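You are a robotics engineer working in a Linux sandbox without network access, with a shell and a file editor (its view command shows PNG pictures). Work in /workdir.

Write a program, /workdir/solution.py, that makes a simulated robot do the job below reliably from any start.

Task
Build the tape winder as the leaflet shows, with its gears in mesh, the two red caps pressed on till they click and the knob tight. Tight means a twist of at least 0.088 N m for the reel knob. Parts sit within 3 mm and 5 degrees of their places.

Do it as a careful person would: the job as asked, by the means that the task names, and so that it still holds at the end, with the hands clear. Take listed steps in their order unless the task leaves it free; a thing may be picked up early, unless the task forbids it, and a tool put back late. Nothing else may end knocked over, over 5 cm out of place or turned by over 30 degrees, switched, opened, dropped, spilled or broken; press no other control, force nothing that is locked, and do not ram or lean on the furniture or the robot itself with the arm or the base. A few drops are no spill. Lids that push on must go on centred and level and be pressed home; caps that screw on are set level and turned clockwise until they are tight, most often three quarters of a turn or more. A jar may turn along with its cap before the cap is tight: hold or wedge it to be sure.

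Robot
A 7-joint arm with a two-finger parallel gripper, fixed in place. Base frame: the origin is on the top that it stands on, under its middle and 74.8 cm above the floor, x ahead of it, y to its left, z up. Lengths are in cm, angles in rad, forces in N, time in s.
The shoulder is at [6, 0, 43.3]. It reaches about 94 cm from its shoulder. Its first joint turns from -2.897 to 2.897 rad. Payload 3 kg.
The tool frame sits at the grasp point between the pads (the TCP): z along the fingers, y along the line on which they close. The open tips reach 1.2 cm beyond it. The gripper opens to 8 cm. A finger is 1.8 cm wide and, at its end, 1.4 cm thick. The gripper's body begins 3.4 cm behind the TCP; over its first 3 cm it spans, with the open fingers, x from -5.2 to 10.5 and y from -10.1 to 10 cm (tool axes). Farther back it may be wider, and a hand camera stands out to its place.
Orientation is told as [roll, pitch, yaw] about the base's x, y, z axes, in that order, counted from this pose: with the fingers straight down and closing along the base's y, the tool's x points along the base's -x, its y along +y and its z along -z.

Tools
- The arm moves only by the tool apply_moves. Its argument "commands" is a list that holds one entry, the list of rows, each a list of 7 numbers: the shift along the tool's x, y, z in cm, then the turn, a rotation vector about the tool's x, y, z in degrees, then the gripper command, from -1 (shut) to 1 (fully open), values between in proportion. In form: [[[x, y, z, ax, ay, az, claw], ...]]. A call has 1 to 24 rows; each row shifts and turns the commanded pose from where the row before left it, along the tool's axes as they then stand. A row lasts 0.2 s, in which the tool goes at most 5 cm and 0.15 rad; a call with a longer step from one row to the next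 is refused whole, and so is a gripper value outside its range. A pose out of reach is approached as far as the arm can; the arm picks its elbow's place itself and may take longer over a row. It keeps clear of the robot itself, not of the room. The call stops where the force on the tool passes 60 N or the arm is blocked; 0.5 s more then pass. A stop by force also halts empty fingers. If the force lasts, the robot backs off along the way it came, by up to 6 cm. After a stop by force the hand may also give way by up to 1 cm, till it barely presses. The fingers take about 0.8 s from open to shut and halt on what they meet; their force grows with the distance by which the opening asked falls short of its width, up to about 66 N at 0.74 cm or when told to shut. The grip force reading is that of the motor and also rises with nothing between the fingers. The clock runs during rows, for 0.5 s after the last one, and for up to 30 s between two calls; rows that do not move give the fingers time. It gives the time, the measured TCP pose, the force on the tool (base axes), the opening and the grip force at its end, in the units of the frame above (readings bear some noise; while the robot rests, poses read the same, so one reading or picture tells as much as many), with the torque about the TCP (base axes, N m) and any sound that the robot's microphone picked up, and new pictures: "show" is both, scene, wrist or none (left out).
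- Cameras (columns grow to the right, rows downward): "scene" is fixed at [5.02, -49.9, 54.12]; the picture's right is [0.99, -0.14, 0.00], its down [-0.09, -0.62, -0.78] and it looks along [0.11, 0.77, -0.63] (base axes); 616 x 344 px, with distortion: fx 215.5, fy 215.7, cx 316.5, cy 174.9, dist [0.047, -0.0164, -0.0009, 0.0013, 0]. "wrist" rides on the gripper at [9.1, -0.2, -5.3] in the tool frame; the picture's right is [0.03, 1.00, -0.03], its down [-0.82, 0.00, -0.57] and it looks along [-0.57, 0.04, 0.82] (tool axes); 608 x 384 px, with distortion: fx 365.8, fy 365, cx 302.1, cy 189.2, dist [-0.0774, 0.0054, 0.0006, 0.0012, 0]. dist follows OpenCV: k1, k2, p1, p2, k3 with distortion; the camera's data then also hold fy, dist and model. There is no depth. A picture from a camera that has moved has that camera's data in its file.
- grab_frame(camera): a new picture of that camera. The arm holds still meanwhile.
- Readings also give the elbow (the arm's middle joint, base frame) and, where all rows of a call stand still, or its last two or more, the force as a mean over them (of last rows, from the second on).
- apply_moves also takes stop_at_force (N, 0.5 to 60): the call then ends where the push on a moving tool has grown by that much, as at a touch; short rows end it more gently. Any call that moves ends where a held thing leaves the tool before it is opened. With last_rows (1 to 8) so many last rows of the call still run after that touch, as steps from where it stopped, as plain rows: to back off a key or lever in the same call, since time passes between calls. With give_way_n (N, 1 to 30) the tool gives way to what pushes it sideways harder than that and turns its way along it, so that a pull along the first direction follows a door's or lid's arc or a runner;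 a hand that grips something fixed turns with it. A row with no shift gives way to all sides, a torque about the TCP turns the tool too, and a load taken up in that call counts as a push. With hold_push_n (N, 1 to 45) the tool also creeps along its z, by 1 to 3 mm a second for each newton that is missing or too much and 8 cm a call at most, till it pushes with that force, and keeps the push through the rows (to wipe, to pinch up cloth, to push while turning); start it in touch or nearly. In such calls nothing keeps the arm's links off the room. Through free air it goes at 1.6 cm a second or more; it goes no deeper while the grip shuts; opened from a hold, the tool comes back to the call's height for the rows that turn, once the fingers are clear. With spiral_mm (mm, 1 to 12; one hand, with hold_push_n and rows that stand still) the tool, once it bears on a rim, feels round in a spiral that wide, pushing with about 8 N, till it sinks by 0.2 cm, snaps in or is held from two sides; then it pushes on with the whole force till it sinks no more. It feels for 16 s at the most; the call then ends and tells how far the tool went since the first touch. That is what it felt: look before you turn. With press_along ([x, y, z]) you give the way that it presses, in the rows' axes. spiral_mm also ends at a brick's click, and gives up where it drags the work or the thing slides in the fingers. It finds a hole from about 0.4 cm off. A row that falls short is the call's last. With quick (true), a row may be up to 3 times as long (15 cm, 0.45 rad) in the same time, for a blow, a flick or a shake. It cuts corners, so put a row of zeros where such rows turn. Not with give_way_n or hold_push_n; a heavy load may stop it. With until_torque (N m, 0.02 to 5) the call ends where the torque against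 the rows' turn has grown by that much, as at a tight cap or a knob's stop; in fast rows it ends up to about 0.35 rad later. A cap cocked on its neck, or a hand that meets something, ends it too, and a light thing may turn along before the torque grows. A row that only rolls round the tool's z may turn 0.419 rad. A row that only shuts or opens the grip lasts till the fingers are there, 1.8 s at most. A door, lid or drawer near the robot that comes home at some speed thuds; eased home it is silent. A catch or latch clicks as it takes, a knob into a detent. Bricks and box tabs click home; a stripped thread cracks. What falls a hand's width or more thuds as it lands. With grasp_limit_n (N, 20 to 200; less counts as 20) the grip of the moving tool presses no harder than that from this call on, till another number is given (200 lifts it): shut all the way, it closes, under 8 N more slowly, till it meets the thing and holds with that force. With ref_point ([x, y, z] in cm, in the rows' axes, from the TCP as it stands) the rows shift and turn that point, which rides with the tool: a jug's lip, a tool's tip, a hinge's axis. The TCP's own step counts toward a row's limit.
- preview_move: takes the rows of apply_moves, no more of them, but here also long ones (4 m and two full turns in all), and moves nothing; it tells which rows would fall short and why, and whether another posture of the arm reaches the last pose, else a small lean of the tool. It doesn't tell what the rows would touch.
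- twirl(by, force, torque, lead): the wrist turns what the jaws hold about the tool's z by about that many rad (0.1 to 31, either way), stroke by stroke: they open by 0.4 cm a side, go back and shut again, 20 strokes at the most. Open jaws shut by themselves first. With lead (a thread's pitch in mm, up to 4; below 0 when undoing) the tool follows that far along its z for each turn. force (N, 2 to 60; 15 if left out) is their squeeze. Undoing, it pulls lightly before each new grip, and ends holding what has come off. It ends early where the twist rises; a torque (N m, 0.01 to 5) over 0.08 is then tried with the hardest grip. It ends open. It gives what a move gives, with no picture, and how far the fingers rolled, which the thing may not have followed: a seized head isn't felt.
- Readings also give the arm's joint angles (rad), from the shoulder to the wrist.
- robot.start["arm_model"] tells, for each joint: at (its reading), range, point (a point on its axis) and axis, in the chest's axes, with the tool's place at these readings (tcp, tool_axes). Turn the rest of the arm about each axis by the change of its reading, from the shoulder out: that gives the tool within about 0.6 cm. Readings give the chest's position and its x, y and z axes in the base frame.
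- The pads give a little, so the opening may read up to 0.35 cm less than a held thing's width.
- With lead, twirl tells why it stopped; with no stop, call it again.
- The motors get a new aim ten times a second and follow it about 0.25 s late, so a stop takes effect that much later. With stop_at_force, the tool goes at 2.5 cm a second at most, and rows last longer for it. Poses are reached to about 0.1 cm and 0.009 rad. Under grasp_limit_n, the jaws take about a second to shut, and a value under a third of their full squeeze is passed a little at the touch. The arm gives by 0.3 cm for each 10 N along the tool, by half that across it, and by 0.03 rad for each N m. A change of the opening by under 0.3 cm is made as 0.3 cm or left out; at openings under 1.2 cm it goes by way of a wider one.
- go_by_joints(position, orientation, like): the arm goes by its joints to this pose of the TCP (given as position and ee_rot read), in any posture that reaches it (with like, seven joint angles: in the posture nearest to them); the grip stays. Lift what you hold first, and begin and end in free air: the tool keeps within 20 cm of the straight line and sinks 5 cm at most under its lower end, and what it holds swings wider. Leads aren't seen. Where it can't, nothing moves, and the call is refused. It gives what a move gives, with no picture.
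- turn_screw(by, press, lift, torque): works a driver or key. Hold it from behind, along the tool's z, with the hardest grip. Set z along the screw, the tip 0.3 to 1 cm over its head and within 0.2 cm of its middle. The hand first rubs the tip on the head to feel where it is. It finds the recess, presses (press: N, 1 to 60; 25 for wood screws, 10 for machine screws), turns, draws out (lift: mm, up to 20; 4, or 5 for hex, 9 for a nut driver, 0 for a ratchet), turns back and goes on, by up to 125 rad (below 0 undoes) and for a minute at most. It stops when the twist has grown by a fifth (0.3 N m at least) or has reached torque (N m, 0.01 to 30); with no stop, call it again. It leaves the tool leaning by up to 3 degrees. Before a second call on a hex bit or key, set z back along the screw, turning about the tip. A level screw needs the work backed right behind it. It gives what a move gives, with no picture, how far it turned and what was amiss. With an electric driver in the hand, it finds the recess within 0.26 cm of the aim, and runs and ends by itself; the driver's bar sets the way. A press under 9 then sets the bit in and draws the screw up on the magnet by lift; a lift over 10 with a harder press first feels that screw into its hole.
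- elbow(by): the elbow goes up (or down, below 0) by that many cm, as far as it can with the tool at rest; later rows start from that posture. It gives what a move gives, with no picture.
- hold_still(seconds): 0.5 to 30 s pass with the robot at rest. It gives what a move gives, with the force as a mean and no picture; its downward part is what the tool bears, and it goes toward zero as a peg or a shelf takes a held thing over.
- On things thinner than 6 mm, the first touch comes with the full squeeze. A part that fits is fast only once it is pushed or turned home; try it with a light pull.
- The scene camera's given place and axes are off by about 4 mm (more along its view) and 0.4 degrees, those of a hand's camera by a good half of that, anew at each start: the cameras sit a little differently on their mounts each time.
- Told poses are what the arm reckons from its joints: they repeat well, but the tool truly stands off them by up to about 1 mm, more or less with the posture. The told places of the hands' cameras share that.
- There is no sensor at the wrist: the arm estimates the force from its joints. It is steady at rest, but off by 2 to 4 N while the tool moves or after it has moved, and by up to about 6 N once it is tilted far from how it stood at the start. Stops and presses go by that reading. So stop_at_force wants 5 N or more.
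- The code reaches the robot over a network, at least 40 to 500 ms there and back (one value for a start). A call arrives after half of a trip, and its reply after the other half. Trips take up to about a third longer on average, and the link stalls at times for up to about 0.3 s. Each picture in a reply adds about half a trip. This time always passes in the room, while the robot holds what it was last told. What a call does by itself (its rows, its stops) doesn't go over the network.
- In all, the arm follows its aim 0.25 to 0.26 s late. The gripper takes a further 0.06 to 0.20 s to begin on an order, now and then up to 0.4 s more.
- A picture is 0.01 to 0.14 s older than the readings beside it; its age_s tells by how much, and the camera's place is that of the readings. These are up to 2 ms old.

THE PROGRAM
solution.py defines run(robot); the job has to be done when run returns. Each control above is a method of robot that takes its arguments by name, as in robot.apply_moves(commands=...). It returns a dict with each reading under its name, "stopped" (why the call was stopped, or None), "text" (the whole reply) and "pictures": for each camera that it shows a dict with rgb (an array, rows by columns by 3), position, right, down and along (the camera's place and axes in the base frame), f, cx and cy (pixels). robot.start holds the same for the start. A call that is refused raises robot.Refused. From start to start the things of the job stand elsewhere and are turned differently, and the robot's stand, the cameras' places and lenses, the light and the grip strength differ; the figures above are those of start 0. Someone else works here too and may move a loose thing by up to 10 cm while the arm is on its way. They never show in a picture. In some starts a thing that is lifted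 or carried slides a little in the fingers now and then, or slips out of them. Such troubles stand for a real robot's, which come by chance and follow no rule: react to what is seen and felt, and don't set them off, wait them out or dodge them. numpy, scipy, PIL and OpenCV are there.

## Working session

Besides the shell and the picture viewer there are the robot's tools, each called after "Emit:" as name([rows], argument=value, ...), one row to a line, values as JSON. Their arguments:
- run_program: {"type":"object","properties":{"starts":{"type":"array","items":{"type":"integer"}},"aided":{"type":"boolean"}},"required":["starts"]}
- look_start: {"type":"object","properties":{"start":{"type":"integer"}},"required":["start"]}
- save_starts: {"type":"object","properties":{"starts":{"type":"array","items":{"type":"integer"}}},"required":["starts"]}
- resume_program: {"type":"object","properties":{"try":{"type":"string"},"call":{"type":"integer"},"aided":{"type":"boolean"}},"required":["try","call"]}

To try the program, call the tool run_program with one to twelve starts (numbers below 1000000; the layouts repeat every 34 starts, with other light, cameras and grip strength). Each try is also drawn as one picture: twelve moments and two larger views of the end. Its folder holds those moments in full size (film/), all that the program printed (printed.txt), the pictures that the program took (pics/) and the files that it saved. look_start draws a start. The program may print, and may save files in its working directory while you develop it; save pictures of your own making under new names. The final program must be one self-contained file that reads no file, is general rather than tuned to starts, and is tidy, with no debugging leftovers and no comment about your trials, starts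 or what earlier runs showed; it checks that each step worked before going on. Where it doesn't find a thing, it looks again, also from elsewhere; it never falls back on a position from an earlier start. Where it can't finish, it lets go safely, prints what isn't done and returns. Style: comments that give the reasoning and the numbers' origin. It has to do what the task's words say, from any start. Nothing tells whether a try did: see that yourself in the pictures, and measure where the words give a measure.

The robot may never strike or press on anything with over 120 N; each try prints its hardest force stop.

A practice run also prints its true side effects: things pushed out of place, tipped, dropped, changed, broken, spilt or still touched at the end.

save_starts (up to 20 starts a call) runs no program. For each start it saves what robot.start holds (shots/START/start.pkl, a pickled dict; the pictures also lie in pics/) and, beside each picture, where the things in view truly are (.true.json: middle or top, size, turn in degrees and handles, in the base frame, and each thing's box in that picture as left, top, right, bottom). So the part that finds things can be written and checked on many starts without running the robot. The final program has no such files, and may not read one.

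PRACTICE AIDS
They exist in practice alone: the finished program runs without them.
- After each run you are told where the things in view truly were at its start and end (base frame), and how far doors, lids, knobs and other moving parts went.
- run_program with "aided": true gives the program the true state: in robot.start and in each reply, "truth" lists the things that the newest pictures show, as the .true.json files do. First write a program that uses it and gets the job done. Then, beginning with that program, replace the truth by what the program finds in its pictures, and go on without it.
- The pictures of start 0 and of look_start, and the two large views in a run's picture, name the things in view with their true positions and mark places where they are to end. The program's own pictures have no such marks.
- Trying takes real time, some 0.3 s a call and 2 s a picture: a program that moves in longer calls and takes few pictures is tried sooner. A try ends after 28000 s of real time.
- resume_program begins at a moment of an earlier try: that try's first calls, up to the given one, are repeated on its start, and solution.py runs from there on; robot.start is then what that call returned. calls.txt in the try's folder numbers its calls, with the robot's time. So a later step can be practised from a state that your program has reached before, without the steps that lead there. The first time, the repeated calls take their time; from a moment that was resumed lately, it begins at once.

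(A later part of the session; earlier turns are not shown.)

```bash
cd /workdir && cat src/c_fit.py src/d_find.py src/e_arm.py
```

```text
# ---------------------------------------------------------------------------------------------
# Fitting drawings to pictures
# ---------------------------------------------------------------------------------------------

COARSE_TO_FINE = (7, 5, 3.5, 2.5, 1.5, 1.5)     # pixels within which edges are sought, round by round
FINE = (3, 2, 1.5, 1.5)
FAR_TO_FINE = (24, 20, 16, 13, 10, 8) + COARSE_TO_FINE
# Of a thing's edges 40 to 80% show in a picture; a drawing laid on something else gets up to 30%.
CONVINCING, SURE = 0.34, 0.48


def match_edges(view, points, directions, reach):
    """Seeks a colour step across each edge point. Gives how many pixels off it lies, how distinct
    it is (0 to 1), and how many pixels a shift of the point by a cm along each axis would make."""
    if not len(points):
        return np.zeros(0), np.zeros(0), np.zeros((0, 3))
    pixels = view.project(points)
    slopes = (view.project(points[:, None] + 0.01 * np.eye(3)) - pixels[:, None]) * 100
    along = unit(np.einsum("ni,nij->nj", directions, slopes))
    across = np.c_[-along[:, 1], along[:, 0]]
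    offsets = np.arange(-reach - 1, reach + 1.01, 0.5)
    track = pixels[:, None] + across[:, None] * offsets[:, None]
    left, right = (sample(view.image, track + side * along[:, None], cv2.INTER_CUBIC) for side in (-1, 1))
    profile = (left + right) / 2
    step = norm(profile[:, 2:] - profile[:, :-2])
    peaks = (step[:, 1:-1] >= step[:, :-2]) & (step[:, 1:-1] > step[:, 2:])
    # An edge that crosses the track aslant also differs from left to right, and isn't this one.
    aslant = norm(left - right)[:, 2:-2]
    distinct = peaks * step[:, 1:-1] ** 2 / (step[:, 1:-1] ** 2 + aslant ** 2 + 7.0 ** 2)
    best = (distinct * step[:, 1:-1] ** 0.25 * np.exp(-(offsets[2:-2] / reach) ** 2)).argmax(1)
    rows = np.arange(len(points))
    a, b, c = (step[rows, best + k] for k in range(3))
    miss = offsets[best + 2] + np.clip(0.25 * (a - c) / np.minimum(a - 2 * b + c, -1e-6), -0.25, 0.25)
    return miss, distinct[rows, best], np.einsum("nij,nj->ni", slopes, across)


def robust_step(slopes, misses, weights, reach, prior_slopes, prior_misses):
    """Least squares in which edges far from the consensus count little. The prior's rows come in
    standard deviations; one edge point is worth about one pixel, as neighbours share their errors."""
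    step = np.zeros(slopes.shape[1])
    for width in (0.6, 0.4, 0.25, 0.25):
        w = weights / (1 + ((misses - slopes @ step) / (width * reach)) ** 2)
        step = np.linalg.solve(slopes.T @ (slopes * w[:, None]) + prior_slopes.T @ prior_slopes,
                               slopes.T @ (w * misses) + prior_slopes.T @ prior_misses)
    return step


def fit(thing, views, play, reaches=COARSE_TO_FINE, others=(), axes=np.eye(3)):
    """Moves a thing on to its edges in the views. `play` tells how far off it is expected to be:
    three shifts along `axes` and three turns about them."""
    first = thing.pose
    stiffness = np.kron(np.eye(2), axes.T) / np.array(play, float)[:, None]
    for reach in reaches:
        rows = []
        for view in views:
            points, directions = thing.seen_edges(view, others)
            miss, weight, slope = match_edges(view, points, directions, reach)
            rows.append(np.c_[slope, np.cross(points - thing.pose.p, slope), miss, weight])
        rows = np.vstack(rows)
        back = np.r_[first.p - thing.pose.p, turn_vector(first.R @ thing.pose.R.T)]
        step = robust_step(rows[:, :6], rows[:, 6], rows[:, 7], reach, stiffness, stiffness @ back)
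        thing = thing.at(Pose(turn(step[3:]) @ thing.pose.R, thing.pose.p + step[:3]))
    return thing


def matches(thing, view, others=()):
    """How well the view bears out each point of a thing's edges, from 0 to 1."""
    miss, weight, _ = match_edges(view, *thing.seen_edges(view, others), 2)
    return weight * np.exp(-(miss / 0.8) ** 2)


def support(thing, views, others=()):
    """Which share of a thing's edges the views bear out."""
    points = np.concatenate([matches(thing, view, others) for view in views])
    return points.sum() / max(len(points), 20)


def calibrate(base, views):
    """Fits the base's pose, the kit's scale and the camera's seat on its mount together. The views
    need different turns and leans of the hand, or the last can't be told from the first."""
    mount = views[0].mount
    # The mount is said to be off by some 2.5 mm and a quarter degree; the base lies level.
    stiffness = np.diag(1 / np.array([3, 3, 1, 0.003, 0.003, 0.2, 0.05] + [0.25] * 3 + [0.005] * 3))
    for reach in FAR_TO_FINE:
        rows = []
        for view in views:
            points, directions = base.seen_edges(view)
            miss, weight, slope = match_edges(view, points, directions, reach)
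            arm, camera = points - base.pose.p, view.camera
            rows.append(np.c_[slope, np.cross(arm, slope), (arm * slope).sum(1), -slope @ camera.R,
                              -np.cross(points - camera.p, slope) @ camera.R, miss, weight])
        rows = np.vstack(rows)
        back = np.r_[0, 0, 0, np.cross(base.pose.R[:, 2], Z), 0, -mount.p, -turn_vector(mount.R)]
        step = robust_step(rows[:, :13], rows[:, 13], rows[:, 14], reach, stiffness, stiffness @ back)
        base = Thing(BASE, Pose(turn(step[3:6]) @ base.pose.R, base.pose.p + step[:3]), base.scale * (1 + step[6]))
        moved = mount @ Pose(turn(step[10:]), step[7:10])
        mount.R, mount.p = moved.R, moved.p
    return base


# ---------------------------------------------------------------------------------------------
# Finding things
# ---------------------------------------------------------------------------------------------

def spot_base(view, about=0.0, board_share=0.6):
    """The base's rough pose, turned by less than a right angle from `about`. On a plan drawn from
    the picture it is a green oblong near the back edge of a larger blue one, the board."""
    cell = 0.5
    grid = np.arange(-100, 100, cell)
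    pixels = view.project(np.dstack([*np.meshgrid(grid, grid), np.full((len(grid),) * 2, 1.5)]))
    shown = view.framed(pixels)
    r, g, b = np.log(sample(view.image, pixels) + 10).transpose(2, 0, 1)
    green, blue = (tint - np.median(tint[shown]) for tint in (g - (r + b) / 2, b - r))
    layers = np.float32(np.dstack([green.clip(-0.03, 0.15), blue.clip(-0.05, 0.2), shown]) * shown[..., None])
    u, v = np.meshgrid(np.arange(0, 110, cell), np.arange(-45, 55, cell))
    best = (-1, None)
    for yaw in about + np.radians(np.arange(-90, 90, 3)):
        frame = Pose(turn(Z * yaw))
        plan = sample(layers, (frame.out(np.dstack([u, v, 0 * u]))[..., :2] - grid[0]) / cell)

        def mean(du, dv, length, width):
            sums = cv2.blur(plan, (int(length / cell) | 1, int(width / cell) | 1))
            sums = np.roll(sums, (-int(dv / cell), -int(du / cell)), (0, 1))
            return sums[..., :2] / np.maximum(sums[..., 2:], 0.5)

        plate = mean(0, 0, 19, 8.5) - (mean(0, 6.5, 19, 2) + mean(0, -6.5, 19, 2)
                                       + mean(12.5, 0, 2, 8) + mean(-12.5, 0, 2, 8)) / 4
        board = mean(0, -5, 62, 28) - (mean(0, 12, 58, 3) + mean(0, -21.5, 58, 3)
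                                       + mean(35, -5, 3, 26) + mean(-35, -5, 3, 26)) / 4
        score = (plate[..., 0] + board_share * board[..., 1]) * ((u > 35) & (u < 72) & (v > -22) & (v < 38))
        k = np.unravel_index(score.argmax(), score.shape)
        if score[k] > best[0]:
            best = (score[k], Pose(frame.R, frame.out([u[k], v[k], 0.3])))
    return best[1]


def plan(views, layers, points, hiders=()):
    """The mean of what the views show at a table of points; `layers` holds an image for each view."""
    total, count = 0, 1e-6
    for view, layer in zip(views, layers):
        pixels = view.project(points)
        shown = view.framed(pixels)
        shown[shown] = ~behind_fingers(view, points[shown])
        for thing in hiders:
            shown[shown] = ~thing.hides(points[shown], view.camera.p)
        total = total + np.atleast_3d(sample(layer, pixels)) * shown[..., None]
        count = count + shown[..., None]
    return np.float32(total / count), count[..., 0] > 0.5


def grid(xs, ys, z):
    return np.dstack([*np.meshgrid(xs, ys), np.full((len(ys), len(xs)), z)])


def measure_board(views, bench):
    """The board's low and high corner in the base's frame, and its colour. Its edges lie where its
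    blue gives way most sharply to the bench's warm grey."""
    images = [view.image for view in views]
    colours, shown = plan(views, images, bench.out(grid(np.arange(-28, 29), np.arange(-17, 8), 0)))
    board_colour, reaches = np.median(colours[shown], 0), []
    for side, expected, half in ((np.pi, 32, 12), (-np.pi / 2, 14.4, 28), (0, 32, 12), (np.pi / 2, 14.4, 28)):
        outward = expected + np.arange(-3.5, 3.5, 0.1)
        frame = bench @ Pose(turn(Z * side), BOARD_MIDDLE)
        colours, shown = plan(views, images, frame.out(grid(outward, np.arange(-half, half, 0.5), 0)))
        warmth = np.log(colours + 10) @ [1.3, 0, -1]
        steps = np.clip(warmth[:, 4:] - warmth[:, :-4], -0.2, 0.2) * shown[:, 4:] * shown[:, :-4]
        reaches.append(outward[2 + steps.sum(0).argmax()])
    return BOARD_MIDDLE + [[-reaches[0], -reaches[1], -BOARD_THICKNESS], [*reaches[2:], 0]], board_colour


def measure_leaflet(views, bench):
    """How clearly the sheet's lower edge shows, its middle in the bench's frame, and its length. It
    is a bright margin behind a line of shadow, 38 to 46 cm long."""
    cell = 0.2
    us, vs = np.arange(-50, 50, cell), np.arange(10.4, 40, cell)
    colours, shown = plan(views, [view.image for view in views], bench.out(grid(us, vs, -0.26)))
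    layers = np.float32(np.dstack([np.log(colours[..., 0] + 10), shown]))
    lines = []
    for yaw in np.radians(np.arange(-26, 26, 0.5)):
        points = Pose(turn(Z * yaw)).out(grid(np.arange(-45, 45), np.arange(2, 30, cell), -BOARD_THICKNESS))
        light, seen = sample(layers, (points[..., :2] - [us[0], vs[0]]) / cell).transpose(2, 0, 1)
        seen = seen[3:] * seen[:-3] > 0.99
        steps = np.clip(light[3:] - light[:-3], -0.3, 0.3) * seen
        # The printed lines farther up the sheet are steps too, but there is no bare bench before them.
        score = cv2.blur(steps - np.roll(cv2.blur(abs(steps), (1, 11)), 11, 0), (43, 1)).max(1)
        k = score.argmax()
        lines.append((score[k], yaw, points[k], (steps[k] - 0.15) * seen[k]))
    clarity, yaw, points, evidence = max(lines, key=lambda t: t[0])
    # Where an end is out of sight several stretches fit about equally well, and all of them count.
    sums = {(a, b): evidence[a:b + 1].sum() for a in range(52) for b in range(a + 38, min(a + 47, 90))}
    ends = np.array([stretch for stretch, total in sums.items() if total > max(sums.values()) - 0.2])
    left, right = points[ends.min()], points[ends.max()]
    return clarity, Pose(turn(Z * yaw), (left + right) / 2), norm(right - left) + 2


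# In degrees, with the board taken as grey. From light to light they stray by up to 12.
HUES = {"red": 5, "orange": 22, "brass": 36, "yellow": 42, "teal": 182, "blue": 221}


def likeness(view, colour, board_colour):
    """How much each pixel looks like that colour, from 0 to 1."""
    if colour not in view.likenesses:
        rgb = (view.image + 5) / (board_colour + 5)
        chroma = rgb @ np.exp(2j * np.pi / 3 * np.arange(3)) / rgb.max(-1)
        vivid = np.clip((abs(chroma) - 0.22) / 0.12, 0, 1)
        if colour in HUES:
            like = vivid * np.clip((24 - abs(wrap(np.angle(chroma, deg=True) - HUES[colour], 360))) / 8, 0, 1)
        else:
            # Black and white are judged against some 10 cm round about, which takes out the arm's shadow.
            grey = view.image.mean(-1)
            size = int(10 * view.focal[0] / max(view.camera.p[2], 10) / 4) | 1
            ground = cv2.resize(cv2.medianBlur(np.uint8(grey[::4, ::4]), size), grey.shape[::-1])
            contrast = np.log((grey + 10) / (ground + 10.0))
            like = (1 - vivid) * np.clip((contrast - 0.05 if colour == "white" else -contrast - 0.15) / 0.25, 0, 1)
        view.likenesses[colour] = np.float32(like)
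    return view.likenesses[colour]


def edge_bearings(image):
    """Each pixel's edge as a complex number: its size tells how distinct the edge is, and its angle
    is twice the bearing along it, so that it doesn't matter which side is the brighter."""
    slopes = (cv2.Sobel(image, -1, 1, 0) + 1j * cv2.Sobel(image, -1, 0, 1)) / 4
    return -(slopes ** 2).sum(-1) / ((abs(slopes) ** 2).sum(-1) + 12.0 ** 2)


def patch_weights(thing, view):
    """Weights that sum to 1 over a thing's silhouette, and to -1 over a band of 5 mm round it."""
    inside = thing.silhouette(view)
    size = int(view.focal[0] / norm(thing.middle - view.camera.p)) | 1
    band = (cv2.dilate(np.uint8(inside), np.ones((size, size))) > 0) & ~inside
    return np.float32(inside / max(inside.sum(), 1) - band / max(band.sum(), 1))


def slide(thing, views, features, shifts, others):
    """The thing at that one of the shifts where its edges and its patch of colour match the views
    best, and how well they do."""
    score = 0
    for view, feature in zip(views, features):
        points, directions = thing.seen_edges(view, others)
        if len(points) < 10:
            continue
        pixels = view.project(points)
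        bearings = (unit(view.project(points + 0.01 * directions) - pixels) @ [1, 1j]) ** 2 / len(points)
        template = np.zeros(feature.shape, np.float32)
        template[..., 2] = 0.5 * patch_weights(thing, view)
        columns, rows = np.round(pixels).astype(int).T
        np.add.at(template[..., :2], (rows, columns), np.c_[bearings.real, bearings.imag])
        moves = view.project(thing.middle + shifts) - view.project(thing.middle)
        pad = int(abs(moves).max()) + 2
        x, y, w, h = cv2.boundingRect(np.uint8(template[..., 2] != 0))
        window = cv2.getRectSubPix(feature, (w + 2 * pad, h + 2 * pad), (x + (w - 1) / 2, y + (h - 1) / 2))
        score = score + sample(cv2.matchTemplate(window, template[y:y + h, x:x + w], cv2.TM_CCORR),
                               (moves + pad)[None])[0]
    return np.max(score), thing.at(thing.pose.shifted(shifts[np.argmax(score)]))


# ---------------------------------------------------------------------------------------------
# The arm
# ---------------------------------------------------------------------------------------------

SHOULDER = np.array([6, 0, 43.3])


class Trouble(Exception):
    """A step didn't work out; the text says how."""


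class Linkage:
    """The arm's kinematics as the robot tells them, for many postures at once."""

    def __init__(self, start):
        model = start["arm_model"]
        chest = Pose(np.transpose(start["chest axes"]), start["chest position"])
        self.at, self.range = np.array(model["at"]), np.array(model["range"])
        self.points, self.axes = chest.out(model["point"]), unit(np.array(model["axis"]) @ chest.R.T)
        self.tool = Pose(tool_axes(*start["ee_rot"]), start["position"])

    def forward(self, joints):
        """Points on the joints' axes, these axes, and the tool's axes and place."""
        R, p = np.tile(np.eye(3), (len(joints), 1, 1)), np.zeros((len(joints), 3))
        points, axes = [], []
        for point, axis, angle in zip(self.points, self.axes, (joints - self.at).T):
            points.append(R @ point + p)
            axes.append(R @ axis)
            R = R @ turn(np.outer(angle, axis))
            p = points[-1] - R @ point
        return np.stack(points, 1), np.stack(axes, 1), R @ self.tool.R, R @ self.tool.p + p

    def postures(self, poses, swivel=0.0, near=None):
        """Joint angles for the poses, and which poses they reach. The spare freedom is spent on
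        staying `near` a posture, or else on keeping the forearm untwisted and the third joint at
        `swivel` (above 0 the elbow leans to the right)."""
        goal_R, goal_p = np.array([q.R for q in poses]), np.array([q.p for q in poses])
        low, high = self.range[:, 0] + 0.04, self.range[:, 1] - 0.04
        low[3] = 0.5        # the elbow is straight at 0.47
        liked = np.array([0, 0.5, swivel, 2.2, 0, 0.4, 0]) if near is None else near
        liking = np.array([0, 0, 0.3, 0, 0.05, 0, 0])
        joints = np.tile(liked, (len(poses), 1))
        if near is None:
            bearing = np.arctan2(goal_p[:, 1] - SHOULDER[1], goal_p[:, 0] - SHOULDER[0])
            yaw, roll = np.arctan2(-goal_R[:, 0, 1], goal_R[:, 1, 1]), self.range[6].mean()
            joints[:, 0], joints[:, 6] = bearing - swivel, roll + wrap(bearing - yaw - roll)
        for _ in range(45):
            points, axes, R, p = self.forward(joints)
            # A radian weighs as much as 30 cm.
            error = np.c_[goal_p - p, 30 * turn_vector(goal_R @ R.transpose(0, 2, 1))]
            slopes = np.concatenate([np.cross(axes, p[:, None] - points), 30 * axes], 2)
            pull = (slopes @ error[..., None])[..., 0] + liking * (liked - joints)
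            damping = np.ones_like(joints) * (0.3 + 4 * norm(error)[:, None]) + liking
            for _ in range(2):      # the second time with the joints held that press on their limits
                matrix = slopes @ slopes.transpose(0, 2, 1) + damping[..., None] * np.eye(7)
                step = np.linalg.solve(matrix, pull[..., None])[..., 0]
                damping = damping + 1e7 * ((joints <= low) & (step < 0) | (joints >= high) & (step > 0))
            joints = np.clip(joints + step / np.maximum(1, abs(step).max(1) / 0.4)[:, None], low, high)
        return joints, norm(error) < 0.06


class Arm:
    """Moves the tool and keeps the newest readings."""

    def __init__(self, robot):
        self.robot, self.linkage, self.mount = robot, Linkage(robot.start), Pose()
        self.claw, self.sounds = 1.0, ""
        self.note(robot.start)
        self.aim = self.pose        # the commanded pose, from which rows count
        self.camera = self.pose.inv() @ View(robot.start["pictures"]["wrist"]).told

    def note(self, reply):
        self.pose = Pose(tool_axes(*reply["ee_rot"]), reply["position"])
        self.joints, self.opening = np.array(reply["joint angles"]), reply["gripper_width"]
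        self.sounds += " " + str(reply.get("heard", ""))
        self.reply = reply

    @property
    def grips(self):
        """Whether the pads bear on something. Idle, the motor reads up to 0.2 N; the thinnest grip is 1.3 cm."""
        return self.reply["gripper_force"] > 0.7 and self.opening > 0.6

    def look(self):
        picture = self.robot.grab_frame(camera="wrist")["pictures"]["wrist"]
        return View(picture, self.mount, self.pose, self.opening)

    def glide(self, goal, speed=12.0, **options):
        """Goes straight to the goal at about so many cm a second. Tells whether nothing stopped it."""
        count = int(max(norm(goal.p - self.aim.p) / (0.2 * speed), self.aim.angle_to(goal) / 0.12) + 0.999)
        return self.follow([self.aim.toward(goal, (k + 1) / count) for k in range(count)], **options)

    def follow(self, poses, **options):
        """Goes through the poses, one a row. Tells whether nothing stopped it."""
        rows = []
        for pose in poses:
            step, self.aim = self.aim.inv() @ pose, pose
            rows.append(np.r_[step.p, np.degrees(turn_vector(step.R)), self.claw].tolist())
        for first in range(0, len(rows), 24):
            self.note(self.robot.apply_moves(commands=[rows[first:first + 24]], **options))
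            if self.reply["stopped"] or "out of reach" in self.reply["text"]:
                self.aim = self.pose
                return False
        return True

    def stir(self, radius, twist, push):
        """Circles out to the radius and back, twisting to and fro, while it pushes along the tool."""
        self.follow([self.aim @ Pose(turn(Z * twist * np.sin(2 * a)), turn(Z * 5 * a) @ X * radius * np.sin(a))
                     for a in np.linspace(0, np.pi, 25)[1:]], hold_push_n=push)
        # The push has moved the aim along the tool, which yields 3 mm for each 10 N.
        self.aim = self.aim @ Pose(p=Z * self.aim.into(self.pose.p)[2])

    def ease(self, goal, speed, **options):
        """Glides to the goal and makes up for how far the arm now stands off its aim. That comes
        from friction, so it holds only while the arm goes on in the same direction."""
        return self.glide(goal @ self.pose.inv() @ self.aim, speed, **options)

    def swing(self, goal, joints):
        """Goes by the joints to the goal in the given posture. Tells whether nothing stopped it."""
        angles = Rotation.from_matrix(goal.R @ FINGERS_DOWN).as_euler("xyz")
        try:
            self.note(self.robot.go_by_joints(position=goal.p.tolist(), orientation=angles.tolist(),
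                                              like=joints.tolist()))
        except self.robot.Refused:
            # Close to its own stand the robot plans no ways, so the tool is led along this one.
            _, _, R, p = self.linkage.forward(np.linspace(self.joints, joints, 6)[1:])
            return all(self.glide(Pose(*pose)) for pose in zip(R, p))
        self.aim = self.pose if self.reply["stopped"] else goal
        return not self.reply["stopped"]

    def jaws(self, opening, **options):
        self.claw = float(np.clip(opening / 4 - 1, -1, 1))
        self.note(self.robot.apply_moves(commands=[[[0, 0, 0, 0, 0, 0, self.claw]] * 2], **options))
```

```bash
cd /workdir && cat src/f_room.py src/g_parts.py
```

```text
# ---------------------------------------------------------------------------------------------
# Keeping clear of things
# ---------------------------------------------------------------------------------------------

# The hand's body in the tool's frame: 20 cm long, slimmer toward the fingers, with a block on its back.
HAND_BOXES = np.array([[[-2.2, -10.3, -5.4], [2.2, 10.3, -3.4]], [[-3.2, -10.4, -12.6], [3.2, 10.4, -5.4]],
                       [[-5.3, -3.0, -9.0], [-2.2, 3.0, -3.9]]])
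# The robot's own mounting plate, the turntable under it, the arm's foot and the mast, in its frame.
STAND_BOXES = np.array([[[-20, -13.3, 7], [14.8, 24, 10.2]], [[-12, -12, -1], [12, 12, 7]],
                        [[-10, -7.5, 10], [13, 7.5, 24]], [[-19, 12, 10], [-12, 19, 100]]])
# In the base's frame, with some cm to spare: the wall shelves over the back of the bench, and the
# bench beyond the board's far end, where other things lie.
FURNITURE_BOXES = np.array([[[-90, 15, 58], [90, 60, 130]], [[39.5, -25, -1], [80, 25, 5.5]]])
LEAFLET_LEAN = 0.55             # it leans back so far on its prop
SWIVELS = (0.15, 0.7, -0.4)     # the elbow is best a little on the side away from the shelves


def box_gaps(points, boxes):
    """Distance from each point to the nearest of the boxes; below zero inside one."""
    nearest = np.full(points.shape[:-1], np.inf)
    for low, high in boxes:
        beyond = np.maximum(low - points, points - high)
        nearest = np.minimum(nearest, norm(np.maximum(beyond, 0)) + np.minimum(beyond.max(-1), 0))
    return nearest


def box_points(boxes, spacing):
    grids = [np.meshgrid(*[np.linspace(a, b, int((b - a) / spacing) + 2) for a, b in zip(*box)]) for box in boxes]
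    return np.vstack([np.reshape(grid, (3, -1)).T for grid in grids])


class Room:
    """What is known to stand round the arm."""

    def __init__(self, arm, base):
        self.arm, self.base = arm, base
        self.bench = base.pose      # the frame of the bench's fittings: where the base first stood
        # Until they are measured, the board is taken to be everywhere and the leaflet to run along
        # all of its back edge.
        self.board = np.array([[-60, -40, -BOARD_THICKNESS], [60, 40, 0]], float)
        self.leaflet, self.leaflet_width = Pose(p=(0, 11, -BOARD_THICKNESS)), 76.0
        self.loose = []         # (kind, thing) of the parts that lie about
        self.mounted = {}       # step: thing
        self.held = None        # the thing between the fingers, in the tool's frame
        x, y, z = arm.camera.p
        self.body = np.vstack([HAND_BOXES, [[[x - 1.6, y - 2.4, z - 3.0], [x + 2.4, y + 2.4, z + 1.0]],
                                            [[2, y - 1.5, z - 5.0], [x, y + 1.5, z - 0.3]]]])

    @property
    def winder(self):
        return [self.base, *self.mounted.values()]

    @property
    def things(self):
        return self.winder + [thing for _, thing in self.loose]

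    @property
    def floors(self):
        """The bench, the board and the base's plate, each as a frame and a box in it."""
        return [(self.bench, np.array([[-90, -30, -9], [90, 60, -BOARD_THICKNESS]])), (self.bench, self.board),
                (self.base.pose, np.array([[-10, -4.5, 0], [10, 4.5, PLATE_TOP]]) * self.base.scale)]

    def move_base(self, pose):
        """Notes where the base now stands, with all that is on it."""
        move = pose @ self.base.pose.inv()
        self.base = self.base.at(pose)
        self.mounted = {step: thing.at(move @ thing.pose) for step, thing in self.mounted.items()}

    def floor_gaps(self, points):
        return np.min([box_gaps(frame.into(points), [box]) for frame, box in self.floors], 0)

    def floor_under(self, points):
        """The height of what lies under the points."""
        heights = self.bench.p[2] - BOARD_THICKNESS
        for frame, box in self.floors:
            over = box_gaps(frame.into(points)[..., :2], [box[:, :2]]) < 0
            heights = np.where(over, self.bench.p[2] + box[1, 2], heights)
        return heights

    def wall_gaps(self, points):
        """Distance of points from the furniture, the leaflet and the robot's stand."""
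        local = self.bench.into(points)
        x, y, z = np.moveaxis(self.leaflet.into(local), -1, 0)
        leaflet = np.max([abs(x) - self.leaflet_width / 2, z - 29,
                          z * np.sin(LEAFLET_LEAN) - y * np.cos(LEAFLET_LEAN)], 0)
        return np.min([box_gaps(local, FURNITURE_BOXES), box_gaps(points, STAND_BOXES), leaflet], 0)

    def hand_gaps(self, poses, opening, held=None, target=None):
        """For each tool pose: how far the fingers and what they hold stay from all things but their
        target, how far from the floors, and how far the rest of the hand stays from anything."""
        R, p = np.array([q.R for q in poses]), np.array([q.p for q in poses])

        def gaps(boxes, points, things):
            cloud = np.vstack([thing.cloud for thing in things])
            cloud = cloud[norm(cloud[:, None] - p).min(1) < norm(points).max() + 2]
            points = points @ R.transpose(0, 2, 1) + p[:, None]
            return (np.c_[box_gaps((cloud - p[:, None]) @ R, boxes), self.wall_gaps(points)].min(1),
                    self.floor_gaps(points).min(1))

        fingers = finger_boxes(opening)
        points, body = box_points(fingers, 0.6), box_points(self.body, 2.5)
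        if held:
            fingers = np.vstack([fingers, [[held.cloud.min(0), held.cloud.max(0)]]])
            points = np.vstack([points, held.cloud[::3]])
        # Round the shoulder the arm itself is a post of 12 cm radius.
        around = body @ R.transpose(0, 2, 1) + p[:, None] - SHOULDER
        trunk = norm(around - around[..., 2:].clip(-18, 3) * Z).min(1) - 12
        return np.array([*gaps(fingers, points, [thing for thing in self.things if thing is not target]),
                         np.min([*gaps(self.body, body, self.things), trunk], 0)])

    def arm_gaps(self, joints):
        """For each posture, how far the links stay from everything. They are taken as balls."""
        points, axes, R, p = self.arm.linkage.forward(joints)
        elbow, wrist, back = points[:, 3], points[:, 4], -R[:, :, 2]
        balls = [(p + 15 * back, 5), (p + 21 * back, 5), (p + 26 * back, 4.5), (wrist, 6),
                 ((2 * wrist + elbow) / 3, 7), ((wrist + 2 * elbow) / 3, 8), (points[:, 2], 7),
                 (elbow + 5 * axes[:, 3], 7), (elbow - 5 * axes[:, 3], 7)]
        middles, radii = np.stack([b[0] for b in balls], 1), np.array([b[1] for b in balls])
        return (np.minimum(self.wall_gaps(middles), self.floor_gaps(middles) - 2) - radii).min(1)

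    def reachable(self, poses):
        """Yields the number and the clearest posture of each pose that has one, in their order. For
        a pose near by the arm keeps its posture, and with it its small errors."""
        arm = self.arm
        for first in range(0, len(poses), 40):
            kept, reached = arm.linkage.postures(poses[first:first + 40], near=arm.joints)
            postures, merits = [kept], [8 * (reached & (abs(kept - arm.joints).max(1) < 0.6) & (self.arm_gaps(kept) > 2))]
            for swivel in SWIVELS:
                joints, reached = arm.linkage.postures(poses[first:first + 40], swivel)
                postures.append(joints)
                merits.append(np.minimum(self.arm_gaps(joints), 7) * reached)     # more is no better
            for k, best in enumerate(np.argmax(merits, 0)):
                if merits[best][k] > 1:
                    yield first + k, postures[best][k]

    def outline(self):
        """The outermost points of the hand and of what it holds, in the tool's frame."""
        corners = box_points(np.vstack([finger_boxes(self.arm.opening), self.body]), 30)
        return np.vstack([corners, self.held.cloud]) if self.held else corners

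    def raised(self, pose, height):
        """The pose, lifted till nothing hangs lower than that over the board."""
        return pose.shifted(Z * max(0, self.bench.p[2] + height - pose.out(self.outline())[:, 2].min()))

    def swing_is_clear(self, start, end):
        """Whether the straight way between two postures is free. Parts can be moved unseen, so it
        also has to pass over the tallest of them (4.4 cm), wherever that may stand."""
        joints = np.linspace(start, end, int(abs(end - start).max() / 0.04) + 3)
        _, _, R, p = self.arm.linkage.forward(joints)
        lowest = (self.outline() @ R[:, 2].T + p[:, 2]).min() - self.bench.p[2]
        links = self.arm_gaps(joints)
        if lowest < 4.9 or links.min() < min(0.5, links[0], links[-1]) - 0.5:
            return False
        hand = np.min(self.hand_gaps([Pose(*q) for q in zip(R, p)], self.arm.opening, self.held), 0)
        return hand.min() > min(0.9, hand[0] - 0.1)

    def way_up(self, height):
        """A pose at that height to which the hand can rise, and its posture, or nothing. Close to
        the stand or at full stretch it also has to move toward the middle of its reach."""
        arm = self.arm
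        outward = (arm.aim.p - SHOULDER) * [1, 1, 0]
        for drift in (0, 3, 6, 9):
            top = self.raised(arm.aim, height).shifted(drift * unit(outward) * np.sign(50 - norm(outward)))
            way = [arm.aim.toward(top, share) for share in np.linspace(0, 1, 5)]
            postures, reached = arm.linkage.postures(way, near=arm.joints)
            gaps = np.minimum(self.hand_gaps(way, arm.opening)[2], self.arm_gaps(postures))
            if reached[1:].all() and gaps.min() > min(0.3, gaps[0] - 0.1):
                return top, postures[-1]
        return None, None

    def hop(self, goal, joints):
        """Goes up and over to above the goal, as low as is clear: a part that slips then doesn't
        fall far. Tells whether there is such a way."""
        arm = self.arm
        for height in (5.5, 7.5, 10, 13, 18):
            (here, start), there = self.way_up(height), self.raised(goal, height)
            (end,), (arrives,) = arm.linkage.postures([there], near=joints)
            if here and arrives and self.swing_is_clear(start, end):
                short = abs(end - start).max() < 0.3        # then the straight line is the same way
                if arm.glide(here) and (arm.glide(there) if short else arm.swing(there, end)):
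                    return True
                raise Trouble("it slipped out of the fingers" if self.held and not arm.grips
                              else "the arm was stopped on its way")
        return False

    def travel(self, goal, joints):
        """Goes to the goal, if need be by way of the free air before the base. Tells whether there
        is a way."""
        arm = self.arm
        if not self.hop(goal, joints):
            midway = [Pose(tool_axes(0, 0, self.base.pose.yaw + spin), self.bench.out([0, -12, 20]))
                      for spin in (0.8, 0)]
            if not any(self.hop(midway[k], q) and self.hop(goal, joints) for k, q in self.reachable(midway)):
                return False
        if not (arm.glide(self.raised(goal, 5.5)) and arm.glide(goal, 2.5, stop_at_force=10)):
            arm.glide(arm.aim.shifted(2 * Z))
            raise Trouble("the hand met something on its way down")
        return True

    def go_to_first(self, poses, margin=1.2):
        """Goes to the first of the poses that is clear and in reach, and gives its number."""
        gaps = np.min(self.hand_gaps(poses, self.arm.opening, self.held), 0)
        clear = np.flatnonzero(gaps > margin)
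        for k, joints in itertools.islice(self.reachable([poses[k] for k in clear]), 0, 20, 4):
            if self.travel(poses[clear[k]], joints):
                return clear[k]
        raise Trouble("the hand can't get there")

    def look_at(self, target, distance, yaw, slant, margin=1.5):
        """A picture of the target from about that far, looking toward `yaw` and `slant` off the
        vertical, or from as near to that as the room allows."""
        camera = self.arm.camera
        ahead = np.arccos(camera.R[2, 2])       # the camera's slant when the fingers point down
        changes = sorted(itertools.product(np.radians(range(-180, 180, 20)), (0, -0.25, 0.25, -0.5, 0.5), (0, 4, 9)),
                         key=lambda c: abs(c[0]) + 2 * abs(c[1]) + c[2] / 8)
        poses = []
        for swung, slanted, farther in changes:
            R = tool_axes(0, ahead - slant - slanted, yaw + swung)
            poses.append(Pose(R, target - R @ camera.out([0, 0, distance + farther])))
        self.go_to_first(poses, margin)
        return self.arm.look()


# ---------------------------------------------------------------------------------------------
# The loose parts
# ---------------------------------------------------------------------------------------------

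def best_views(views, spot, count=3):
    """The views that show a spot whole and from nearest."""
    around = spot + 2 * np.vstack([np.eye(3), -np.eye(3)[:2]])

    def demerit(view):
        hidden = ~view.framed(view.project(around)) | behind_fingers(view, around)
        return 100 * hidden.sum() + norm(view.camera.p - spot)

    views = sorted(views, key=demerit)[:count]
    return [view for view in views if demerit(view) < demerit(views[0]) + 60]


class Finder:
    """Finds and measures the loose parts."""

    def __init__(self, room, board_colour):
        self.room, self.board_colour = room, board_colour
        self.dice = np.random.default_rng(0)

    def layers(self, kind, views):
        """The views' likeness to the kind's colour, less that of the mounted parts."""
        layers = []
        for view in views:
            layer = likeness(view, kind.colour, self.board_colour).copy()
            for thing in self.room.mounted.values():
                inside = thing.silhouette(view)
                if layer[inside].sum() > 0.5 * inside.sum():
                    layer[inside] = 0
            layers.append(layer)
        return layers

    def features(self, kind, views):
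        edges = [edge_bearings(view.image) for view in views]
        return [np.float32(np.dstack([e.real, e.imag, layer])) for e, layer in zip(edges, self.layers(kind, views))]

    def rating(self, kind, thing, views):
        """How well a thing is borne out: the share of its edges that show, or nothing if its colour
        doesn't. Black and white stand out less, what with gleams, shadows and the pale bench."""
        patch = np.mean([(patch_weights(thing, view) * likeness(view, kind.colour, self.board_colour)).sum()
                         for view in views])
        return support(thing, views, self.room.winder) * (patch > (0.4 if kind.colour in HUES else 0.1))

    def spots(self, kind, views, heights):
        """The places with a patch of the kind's colour and size, so high over what is under them.
        The likeliest come first."""
        room, cell, layers = self.room, 0.4, self.layers(kind, views)
        size, found = kind.shape.radius / cell, []
        for height in heights:
            points = room.bench.out(grid(np.arange(-44, 46, cell), np.arange(-26, 24, cell), 0))
            points[..., 2] = room.floor_under(points) + height
            like = plan(views, layers, points, room.mounted.values())[0][..., 0]
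            score = cv2.GaussianBlur(like, (0, 0), 0.5 * size) - 1.3 * cv2.GaussianBlur(like, (0, 0), 1.3 * size)
            peaks = (score == cv2.dilate(score, np.ones((7, 7)))) & (score > 0.05) & (room.wall_gaps(points) > 0.5)
            if height > 2:      # so high up a part can only lie on the winder
                peaks &= (abs(room.base.local(points)) < [12, 6.5, 12]).all(-1)
            found += zip(score[peaks], points[peaks])
        spots = []
        for _, spot in sorted(found, key=lambda t: -t[0]):
            if all(norm((spot - other)[:2]) > 1.5 for other in spots):
                spots.append(spot)
        return spots

    def best_fit(self, kind, views, tries, play):
        """Fits the best of the scored tries. Gives the highest rating and its thing."""
        others = self.room.winder
        fits = [fit(thing, views, play, FINE, others) for _, thing in sorted(tries, key=lambda t: -t[0])[:4]]
        rating, thing = max(((self.rating(kind, thing, views), thing) for thing in fits), key=lambda t: t[0])

        def merit(face):
            # A cap or the knob on its head differs only by the edge of its hole, so each edge counts.
            if kind.two_faced:
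                return face.pose.R[2, 2]
            return sum((matches(face, view, others) - CONVINCING).sum() for view in views)

        return rating, max(thing, thing.flipped(), key=merit)

    def standing(self, kind, views, spot):
        """The rating and the likeliest pose of such a part that stands near the spot."""
        room, features = self.room, self.features(kind, views)
        # Near an edge it may stand on either level, or tilted from the one to the other.
        around = ring(kind.shape.radius + 0.8, 0)[:, :3]
        floors = room.floor_under(spot + around)
        downhill = np.cross(unit((floors - floors.mean()) @ around), Z)
        tilts = (0, 0.2, 0.4) if np.ptp(floors) > 0.1 else (0,)
        steps = np.arange(-1.3, 1.3, 0.06)
        shifts = np.vstack([grid(steps, steps, z).reshape(-1, 3)
                            for z in np.arange(floors.min(), floors.max() + 0.1, BOARD_THICKNESS / 3)])
        spins = np.arange(0, np.radians(kind.period) or 1e-3, 0.25 / kind.shape.radius)
        tries = []
        for tilt, spin in itertools.product(tilts, spins):
            thing = Thing(kind.shape, Pose(turn(tilt * downhill) @ turn(Z * spin)), room.base.scale)
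            thing.pose.p += [*(spot - thing.middle)[:2], -thing.cloud[:, 2].min()]
            tries.append(slide(thing, views, features, shifts, room.winder))
        lean = 0.15 if len(tilts) > 1 else 0.01
        return self.best_fit(kind, views, tries, (0.3, 0.3, 0.05 + lean, lean, lean, 0.2))

    def lying(self, kind, views, spot, hints=()):
        """The same for a part that may lie any way up and on anything: of many attitudes, the best
        are varied by ever less."""
        room, features = self.room, self.features(kind, views)
        steps = np.arange(-1.3, 1.3, 0.1)
        shifts = np.vstack([grid(steps, steps, z).reshape(-1, 3) for z in steps[::2]])
        part = Thing(kind.shape, Pose(), room.base.scale)
        attitudes = [*Rotation.random(150, self.dice).as_matrix(), *turn(np.outer(np.arange(0, 6.3, 0.4), Z))]
        things, tries = [*hints, *(part.around(spot, R) for R in attitudes)], []
        for spread in (0.3, 0.2, 0.12, 0.07, 0):
            tries += [slide(thing, views, features, shifts, room.winder) for thing in things]
            tries = sorted(tries, key=lambda t: -t[0])[:10]
            things = [thing.around(thing.middle, turn(self.dice.normal(0, spread, 3)) @ thing.pose.R)
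                      for _, thing in tries * 6]
        rating, thing = self.best_fit(kind, views, tries, [0.3] * 6)
        return 0.9 * rating, thing      # with so much freedom, more edges match by chance

    def measure(self, kind, views, expected):
        """The rating and the pose of a part that should be about as expected."""
        found = [self.standing(kind, views, expected.middle)]
        if found[0][0] < SURE:
            found.append(self.lying(kind, views, expected.middle, [expected]))
        return max(found, key=lambda t: t[0])

    def take_stock(self, views):
        """Lists all the parts that lie about: first those that plainly stand, then the rest."""
        room = self.room
        room.loose = []
        for thorough, kind in itertools.product((False, True), KINDS):
            wanted = (sum(step.kind is kind and step not in room.mounted for step in STEPS)
                      - sum(known is kind for known, _ in room.loose))
            if not wanted:
                continue
            spots = [spot for spot in self.spots(kind, views, [0.8]) if self.is_vacant(spot)]
            found = [self.standing(kind, best_views(views, spot), spot) for spot in spots[:wanted + 4]]
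            if thorough:
                spots = [spot for spot in self.spots(kind, views, np.arange(0.8, 7.5, 1.1)) if self.is_vacant(spot)]
                found += [self.lying(kind, best_views(views, spot), spot) for spot in spots[:wanted + 2]]
            for rating, thing in sorted(found, key=lambda t: -t[0]):
                if wanted and rating > (CONVINCING if thorough else SURE) and self.is_vacant(thing.middle):
                    room.loose.append((kind, thing))
                    wanted -= 1
                    log("  stock", "THOROUGH" * thorough, kind.name, rating, thing.middle, np.degrees(thing.pose.tilt))  #DBG

    def is_vacant(self, spot):
        """Whether no other part is known to be there."""
        room = self.room
        return (all(norm((thing.cloud - spot)[:, :2]).min() > 0.7 and norm(thing.middle - spot) > 1.2
                    for _, thing in room.loose)
                and all(norm(thing.middle - spot) > 0.6 for thing in room.mounted.values()))
```

```bash
cd /workdir && cat dev/build.sh dev/debug.py dev/lg dev/ed.py dev/resume.py dev/mv.py; ls runs | tail -8; ls runs/017_start22 | head -30
```

```text
#!/bin/bash
cd /workdir; cat src/[a-z]_*.py "$@" > solution.py; python3 -c "import ast;ast.parse(open('solution.py').read())" && wc -l solution.py


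import pickle, time
SHOTS=[]; TILES=[]; CALLS=[0]; LOG=open('log.txt','w')
np.set_printoptions(precision=2,suppress=True,linewidth=200)
def log(*a):
    print('[%d]'%CALLS[0],*['%.3f'%x if isinstance(x,(float,np.floating)) else np.array(x) if isinstance(x,list) else x for x in a],file=LOG,flush=True)
def show(views,things,others=()):
    for v in views:
        im=v.rgb.copy()
        for t in things:
            for x,y in v.project(t.seen_edges(v,[o for o in others if o is not t])[0]): im[int(round(y)),int(round(x))]=(255,0,255)
        cv2.putText(im,'%d #%d'%(CALLS[0],getattr(v,'number',-1)),(5,20),0,.6,(255,255,0),2)
        cv2.imwrite('o%03d.png'%len(TILES),im[...,::-1]); TILES.append(1)
class Spy:
    def __init__(s,r): s.r=r; s.start=r.start; s.Refused=r.Refused
    def __getattr__(s,n):
        def f(**k):
            try: o=getattr(s.r,n)(**k)
            except s.Refused as e: log('REFUSED',n,e); raise
            CALLS[0]+=1; s.last=o
            st=o.get('stopped')
            if o.get('heard') or (st and 'as was asked' not in st) or 'out of reach' in o['text']: log('   !',n,o.get('heard'),st,'out of reach' in o['text'],o.get('position'))
            return o
        return f
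_look=Arm.look
def look(self):
    v=_look(self); o=self.robot.last; v.number=len(SHOTS)
    SHOTS.append(dict(o['pictures']['wrist'],tool=(self.pose.R,self.pose.p),w=self.opening,truth=o.get('truth'),tag=CALLS[0]))
    return v
Arm.look=look
STATES={}
def checkpoint(b):
    r=b.room; P=lambda p:(p.R,p.p)
    STATES[CALLS[0]]=dict(base=(P(r.base.pose),r.base.scale),bench=P(r.bench),board=r.board,leaflet=P(r.leaflet),lw=r.leaflet_width,mount=P(b.arm.mount),col=b.finder.board_colour,
        loose=[(KINDS.index(k),P(t.pose)) for k,t in r.loose],mounted=[(STEPS.index(s),P(t.pose)) for s,t in r.mounted.items()],aim=P(b.arm.aim),
        start={k:b.robot.start[k] for k in ('arm_model','chest axes','chest position','ee_rot','position')})
    pickle.dump(STATES,open('states.pkl','wb'))
def restore(b,S):
    P=lambda p:Pose(*p); sc=S['base'][1]; b.arm.linkage=Linkage(S['start']); b.arm.mount=P(S['mount'])
    r=b.room=Room(b.arm,Thing(BASE,P(S['base'][0]),sc)); r.bench,r.board,r.leaflet,r.leaflet_width=P(S['bench']),S['board'],P(S['leaflet']),S['lw']
    r.loose=[(KINDS[k],Thing(KINDS[k].shape,P(p),sc)) for k,p in S['loose']]; r.mounted={STEPS[k]:Thing(STEPS[k].kind.shape,P(p),sc) for k,p in S['mounted']}
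    b.finder=Finder(r,S['col']); b.arm.claw=b.arm.opening/4-1; b.robot.start.update(S['start'])
_run=run
def run(robot):
    t=time.time()
    try: _run(Spy(robot))
    finally:
        for s in SHOTS: s['rgb']=cv2.imencode('.png',s['rgb'])[1]
        pickle.dump(SHOTS,open('shots.pkl','wb')); log('real',time.time()-t,'cpu',time.process_time())
#!/bin/bash
# lg run from to
awk -v a=${2:-0} -v b=${3:-9999} '{n=substr($1,2)+0; if (substr($1,1,1)!="[") n=last; last=n; if (n>=a && n<=b) print}' /workdir/runs/$1/log.txt | grep "^\[" | grep -v -e stock | uniq | sed -e 's/time_s.*//' | cut -c1-${W:-200}
def sub(f,a,b):
    import glob; f,=glob.glob('/workdir/src/%s_*.py'%f) if len(f)==1 else [f]
    s=open(f).read(); assert s.count(a)==1,(f,a,s.count(a)); open(f,'w').write(s.replace(a,b))
def func(f,name,new):
    """replace a def (method or function) by new text"""
    import ast,glob; f,=glob.glob('/workdir/src/%s_*.py'%f); s=open(f).read(); L=s.split('\n')
    n,=[n for n in ast.walk(ast.parse(s)) if isinstance(n,(ast.FunctionDef,ast.ClassDef)) and n.name==name]
    a=min([n.lineno]+[d.lineno for d in n.decorator_list])
    L[a-1:n.end_lineno]=new.strip('\n').split('\n') if new else []; open(f,'w').write('\n'.join(L))
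import sys,pickle,base64,subprocess
# resume.py RUN CALL [extra.py]: builds a solution.py that goes on from the last checkpoint at or before CALL
S=pickle.load(open(f'/workdir/runs/{sys.argv[1]}/states.pkl','rb')); k=max(c for c in S if c<=int(sys.argv[2])); print(list(S),k)
open('/workdir/dev/_res.py','w').write(f"""
import base64
STATE=pickle.loads(base64.b64decode({base64.b64encode(pickle.dumps(S[k]))!r}))
def resumed(b): print([s.kind.name for s in itertools.dropwhile(b.do,[s for s in STEPS if s not in b.room.mounted])])
def _run(robot):
    robot.start['pictures']=robot.grab_frame(camera='wrist')['pictures']
    b=Builder(robot); restore(b,STATE); resumed(b)
""")
subprocess.run(['/workdir/dev/build.sh','dev/debug.py','dev/_res.py']+sys.argv[3:])
import pickle,sys,numpy as np
# prints changes of truth over the pictures of a run
for r in sys.argv[1:]:
    S=pickle.load(open(f'/workdir/runs/{r}/shots.pkl','rb')); D={}; print('==',r)
    for i,s in enumerate(S):
        for t in s['truth'] or []:
            k=t.get('id',t['name']); c=np.array(t['centre'])
            if np.linalg.norm(c-s['tool'][1])<3.5 and s['w']<7: continue
            old=D.setdefault(k,[])
            if all(np.linalg.norm(c-o)>.35 for o in old):
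                if len(old)>=1+(k=='spindle cap'): print(i,s['tag'],k,c,t['yaw'],t['size'])
                old.append(c)
015_start1
016_start1
017_start1
017_start13
017_start18
017_start22
017_start6
017_start7
calls.txt
film
film.png
log.txt
o000.png
o001.png
o002.png
o003.png
o004.png
o005.png
o006.png
o007.png
o008.png
o009.png
o010.png
o011.png
o012.png
o013.png
o014.png
o015.png
o016.png
o017.png
o018.png
o019.png
o020.png
o021.png
o022.png
o023.png
o024.png
o025.png
```

```bash
cd /workdir && grep -n "reel knob$" runs/017_start*/log.txt | head -30; for s in 6 7 13; do n=$(grep -m1 "\] reel knob$" runs/017_start$s/log.txt | sed 's/\[\([0-9]*\).*/\1/'); echo == $s; W=220 dev/lg 017_start$s $((n-8)) $((n+45)); done
```

```text
runs/017_start13/log.txt:173:[356] reel knob
runs/017_start13/log.txt:189:[391] reel knob
runs/017_start13/log.txt:212:[452] reel knob
runs/017_start13/log.txt:218:[467] reel knob
runs/017_start13/log.txt:225:[488] reel knob
runs/017_start13/log.txt:234:[516] reel knob
runs/017_start13/log.txt:241:[537] reel knob
runs/017_start22/log.txt:242:[548] reel knob
runs/017_start22/log.txt:258:[580] reel knob
runs/017_start22/log.txt:278:[627] reel knob
runs/017_start22/log.txt:289:[664] reel knob
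runs/017_start6/log.txt:193:[410] reel knob
runs/017_start6/log.txt:208:[445] reel knob
runs/017_start6/log.txt:211:[460] reel knob
runs/017_start6/log.txt:217:[475] reel knob
runs/017_start6/log.txt:223:[490] reel knob
runs/017_start6/log.txt:229:[505] reel knob
runs/017_start6/log.txt:235:[520] reel knob
runs/017_start7/log.txt:179:[377] reel knob
runs/017_start7/log.txt:194:[409] reel knob
runs/017_start7/log.txt:200:[424] reel knob
runs/017_start7/log.txt:206:[440] reel knob
runs/017_start7/log.txt:212:[455] reel knob
runs/017_start7/log.txt:218:[470] reel knob
runs/017_start7/log.txt:224:[486] reel knob
== 6
[402]   down [0.01 0.02 1.4 ] [-0.2 -2.5  1.1] 2.050 33.300
[403]   down [-0.04  0.05  0.76] [-2.  -2.8  6.5] 2.050 32.900
[404]   down [-0.04  0.05  0.63] [-5.  -2.6  7.3] 2.050 33.100
[405]   down [-0.06  0.06  0.09] [-6.3 -1.9  8.2] 2.050 32.700
[410]   base 0.432 1 [ 0.03 -0.01 -0.12] [ 0.04 -0.06 -0.13]
[410]   gear 2.941 0.740
[410]   gear 5.495 0.000
[410]   check 0.572 [-0.11  0.02  0.11] 0.545
[410] reel knob
[417]   close 0.485 [48.9   6.1   1.24] [ 0.04 -0.02  0.05] 0.348 detour 0.000
[423]   grip [-0.06 -0.11  0.01] -0.151 33.200
[424]   mount gaps 0.837 4.088 0.050
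[431]   held 0.390 [-0.28 -0.01  0.47] [-0.03 -5.89 -0.12] 2.860
[431]   base 0.496 1 [-0.03  0.01 -0.13] [ 0.05 -0.05  0.08]
[431]   gear 2.906 0.762
[431]   gear 5.495 0.000
[434]   over [-0.01  0.04  0.17]
[435]   down [0.01 0.04 0.96] [ 0.6 -0.7  1.5] 2.860 32.700
[436]   down [0.05 0.04 0.93] [ 0.6 -1.8  5.2] 2.860 32.900
[437]   down [0.05 0.04 0.93] [ 0.9 -2.   5. ] 2.860 32.500
[438]   down [0.05 0.04 0.93] [ 0.4 -2.5  7.4] 2.860 33.100
[439]   down [0.05 0.04 0.92] [ 2.8 -2.9  5.4] 2.860 33.200
[439] TROUBLE it doesn't go down on its spindle 2.860
[445] reel knob
== 7
[370]   over [-0.02 -0.04  0.22]
[371]   down [ 0.04 -0.03  1.4 ] [-0.9  1.8 -0.4] 1.810 35.700
[372]   down [-0.01  0.03  0.14] [-3.4  4.8  7.3] 1.810 36.200
[377]   base 0.493 1 [ 0.03 -0.06 -0.1 ] [ 0.   -0.06  0.08]
[377]   gear 0.685 0.767
[377]   gear -5.770 0.005
[377]   check 0.554 [-0.1  -0.    0.13] 0.400
[377] reel knob
[382]   close 0.484 [ 33.61 -42.2    0.98] [ 0.01 -0.03 -0.02] 0.173 detour 0.000
[388]   grip [-0.03  0.01  0.02] -0.128 34.300
[389]   mount gaps 0.787 4.136 0.050
[395]   held 0.436 [ 0.02 -0.06 -0.02] [-0.03 -3.56 -0.19] 2.540
[395]   base 0.515 1 [-0.   0.  -0.1] [ 0.02 -0.07  0.02]
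[395]   gear 0.645 0.771
[395]   gear -5.562 0.004
[398]   over [-0.04  0.03  0.2 ]
[399]   down [-0.06  0.02  0.8 ] [0.6 2.7 0.8] 2.540 34.000
[400]   down [-0.05  0.01  0.79] [-1.   3.8  6.4] 2.540 33.800
[401]   down [-0.05  0.01  0.79] [-0.8  3.7  6.6] 2.540 34.600
[402]   down [ 0.03 -0.02  0.77] [-0.5  3.5  6.5] 2.540 34.100
[403]   down [ 0.04 -0.14  0.77] [-3.   1.3  7.1] 2.540 34.200
[403] TROUBLE it doesn't go down on its spindle 2.540
[409] reel knob
[422]   base 0.470 11 [ -8.31 -10.79  -0.1 ] [ 0.02 -0.03 -7.95]
[422]   gear 0.493 0.562
[422]   gear -2.420 0.252
[422] TROUBLE the fingers can't get at it 7.990
== 13
[349]   over [0.03 0.02 0.31]
[350]   down [-0.04  0.02  1.37] [-2.5 -2.6 -2. ] 2.010 33.400
[351]   down [-0.02  0.01  0.11] [-4.5 -2.5  6.3] 2.010 34.000
[356]   base 0.442 1 [ 0.05 -0.   -0.07] [ 0.05 -0.08 -0.05]
[356]   gear 0.586 0.771
[356]   gear -5.324 0.030
[356]   check 0.586 [-0.03  0.02  0.1 ] 0.361
[356] reel knob
[363]   close 0.420 [42.56 12.43  0.78] [ 0.02 -0.03  0.06] 5.303 detour 0.000
[369]   grip [ 0.03  0.03 -0.05] -0.146 36.300
[370]   mount gaps 0.848 4.152 0.050
[377]   held 0.406 [-0.04  0.   -0.03] [-0.01  1.35  0.04] 2.820
[377]   base 0.504 1 [ 0.01  0.   -0.07] [ 0.06 -0.03  0.15]
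[377]   gear 0.412 0.774
[377]   gear -5.120 0.029
[380]   over [ 0.02 -0.01  0.19]
[381]   down [-0.   -0.03  0.87] [-1.2  0.1 -0.6] 2.790 36.500
[382]   down [ 0.01 -0.03  0.86] [-4.4 -1.1  7.2] 2.790 36.500
[383]   down [ 0.01 -0.02  0.85] [-4.7 -1.3  7. ] 2.790 36.600
[384]   down [ 0.02 -0.02  0.85] [-4.7 -1.4  7.1] 2.790 36.600
[385]   down [ 0.02 -0.02  0.84] [-4.8 -1.7  7. ] 2.790 36.800
[385] TROUBLE it doesn't go down on its spindle 2.790
[387]    ! apply_moves None stopped in row 1: the force on the tool passed its limit at 98 N (the readings are from after the stop); the commanded pose is now the measured one False [56.17 10.37  8.85]
[391] reel knob
```

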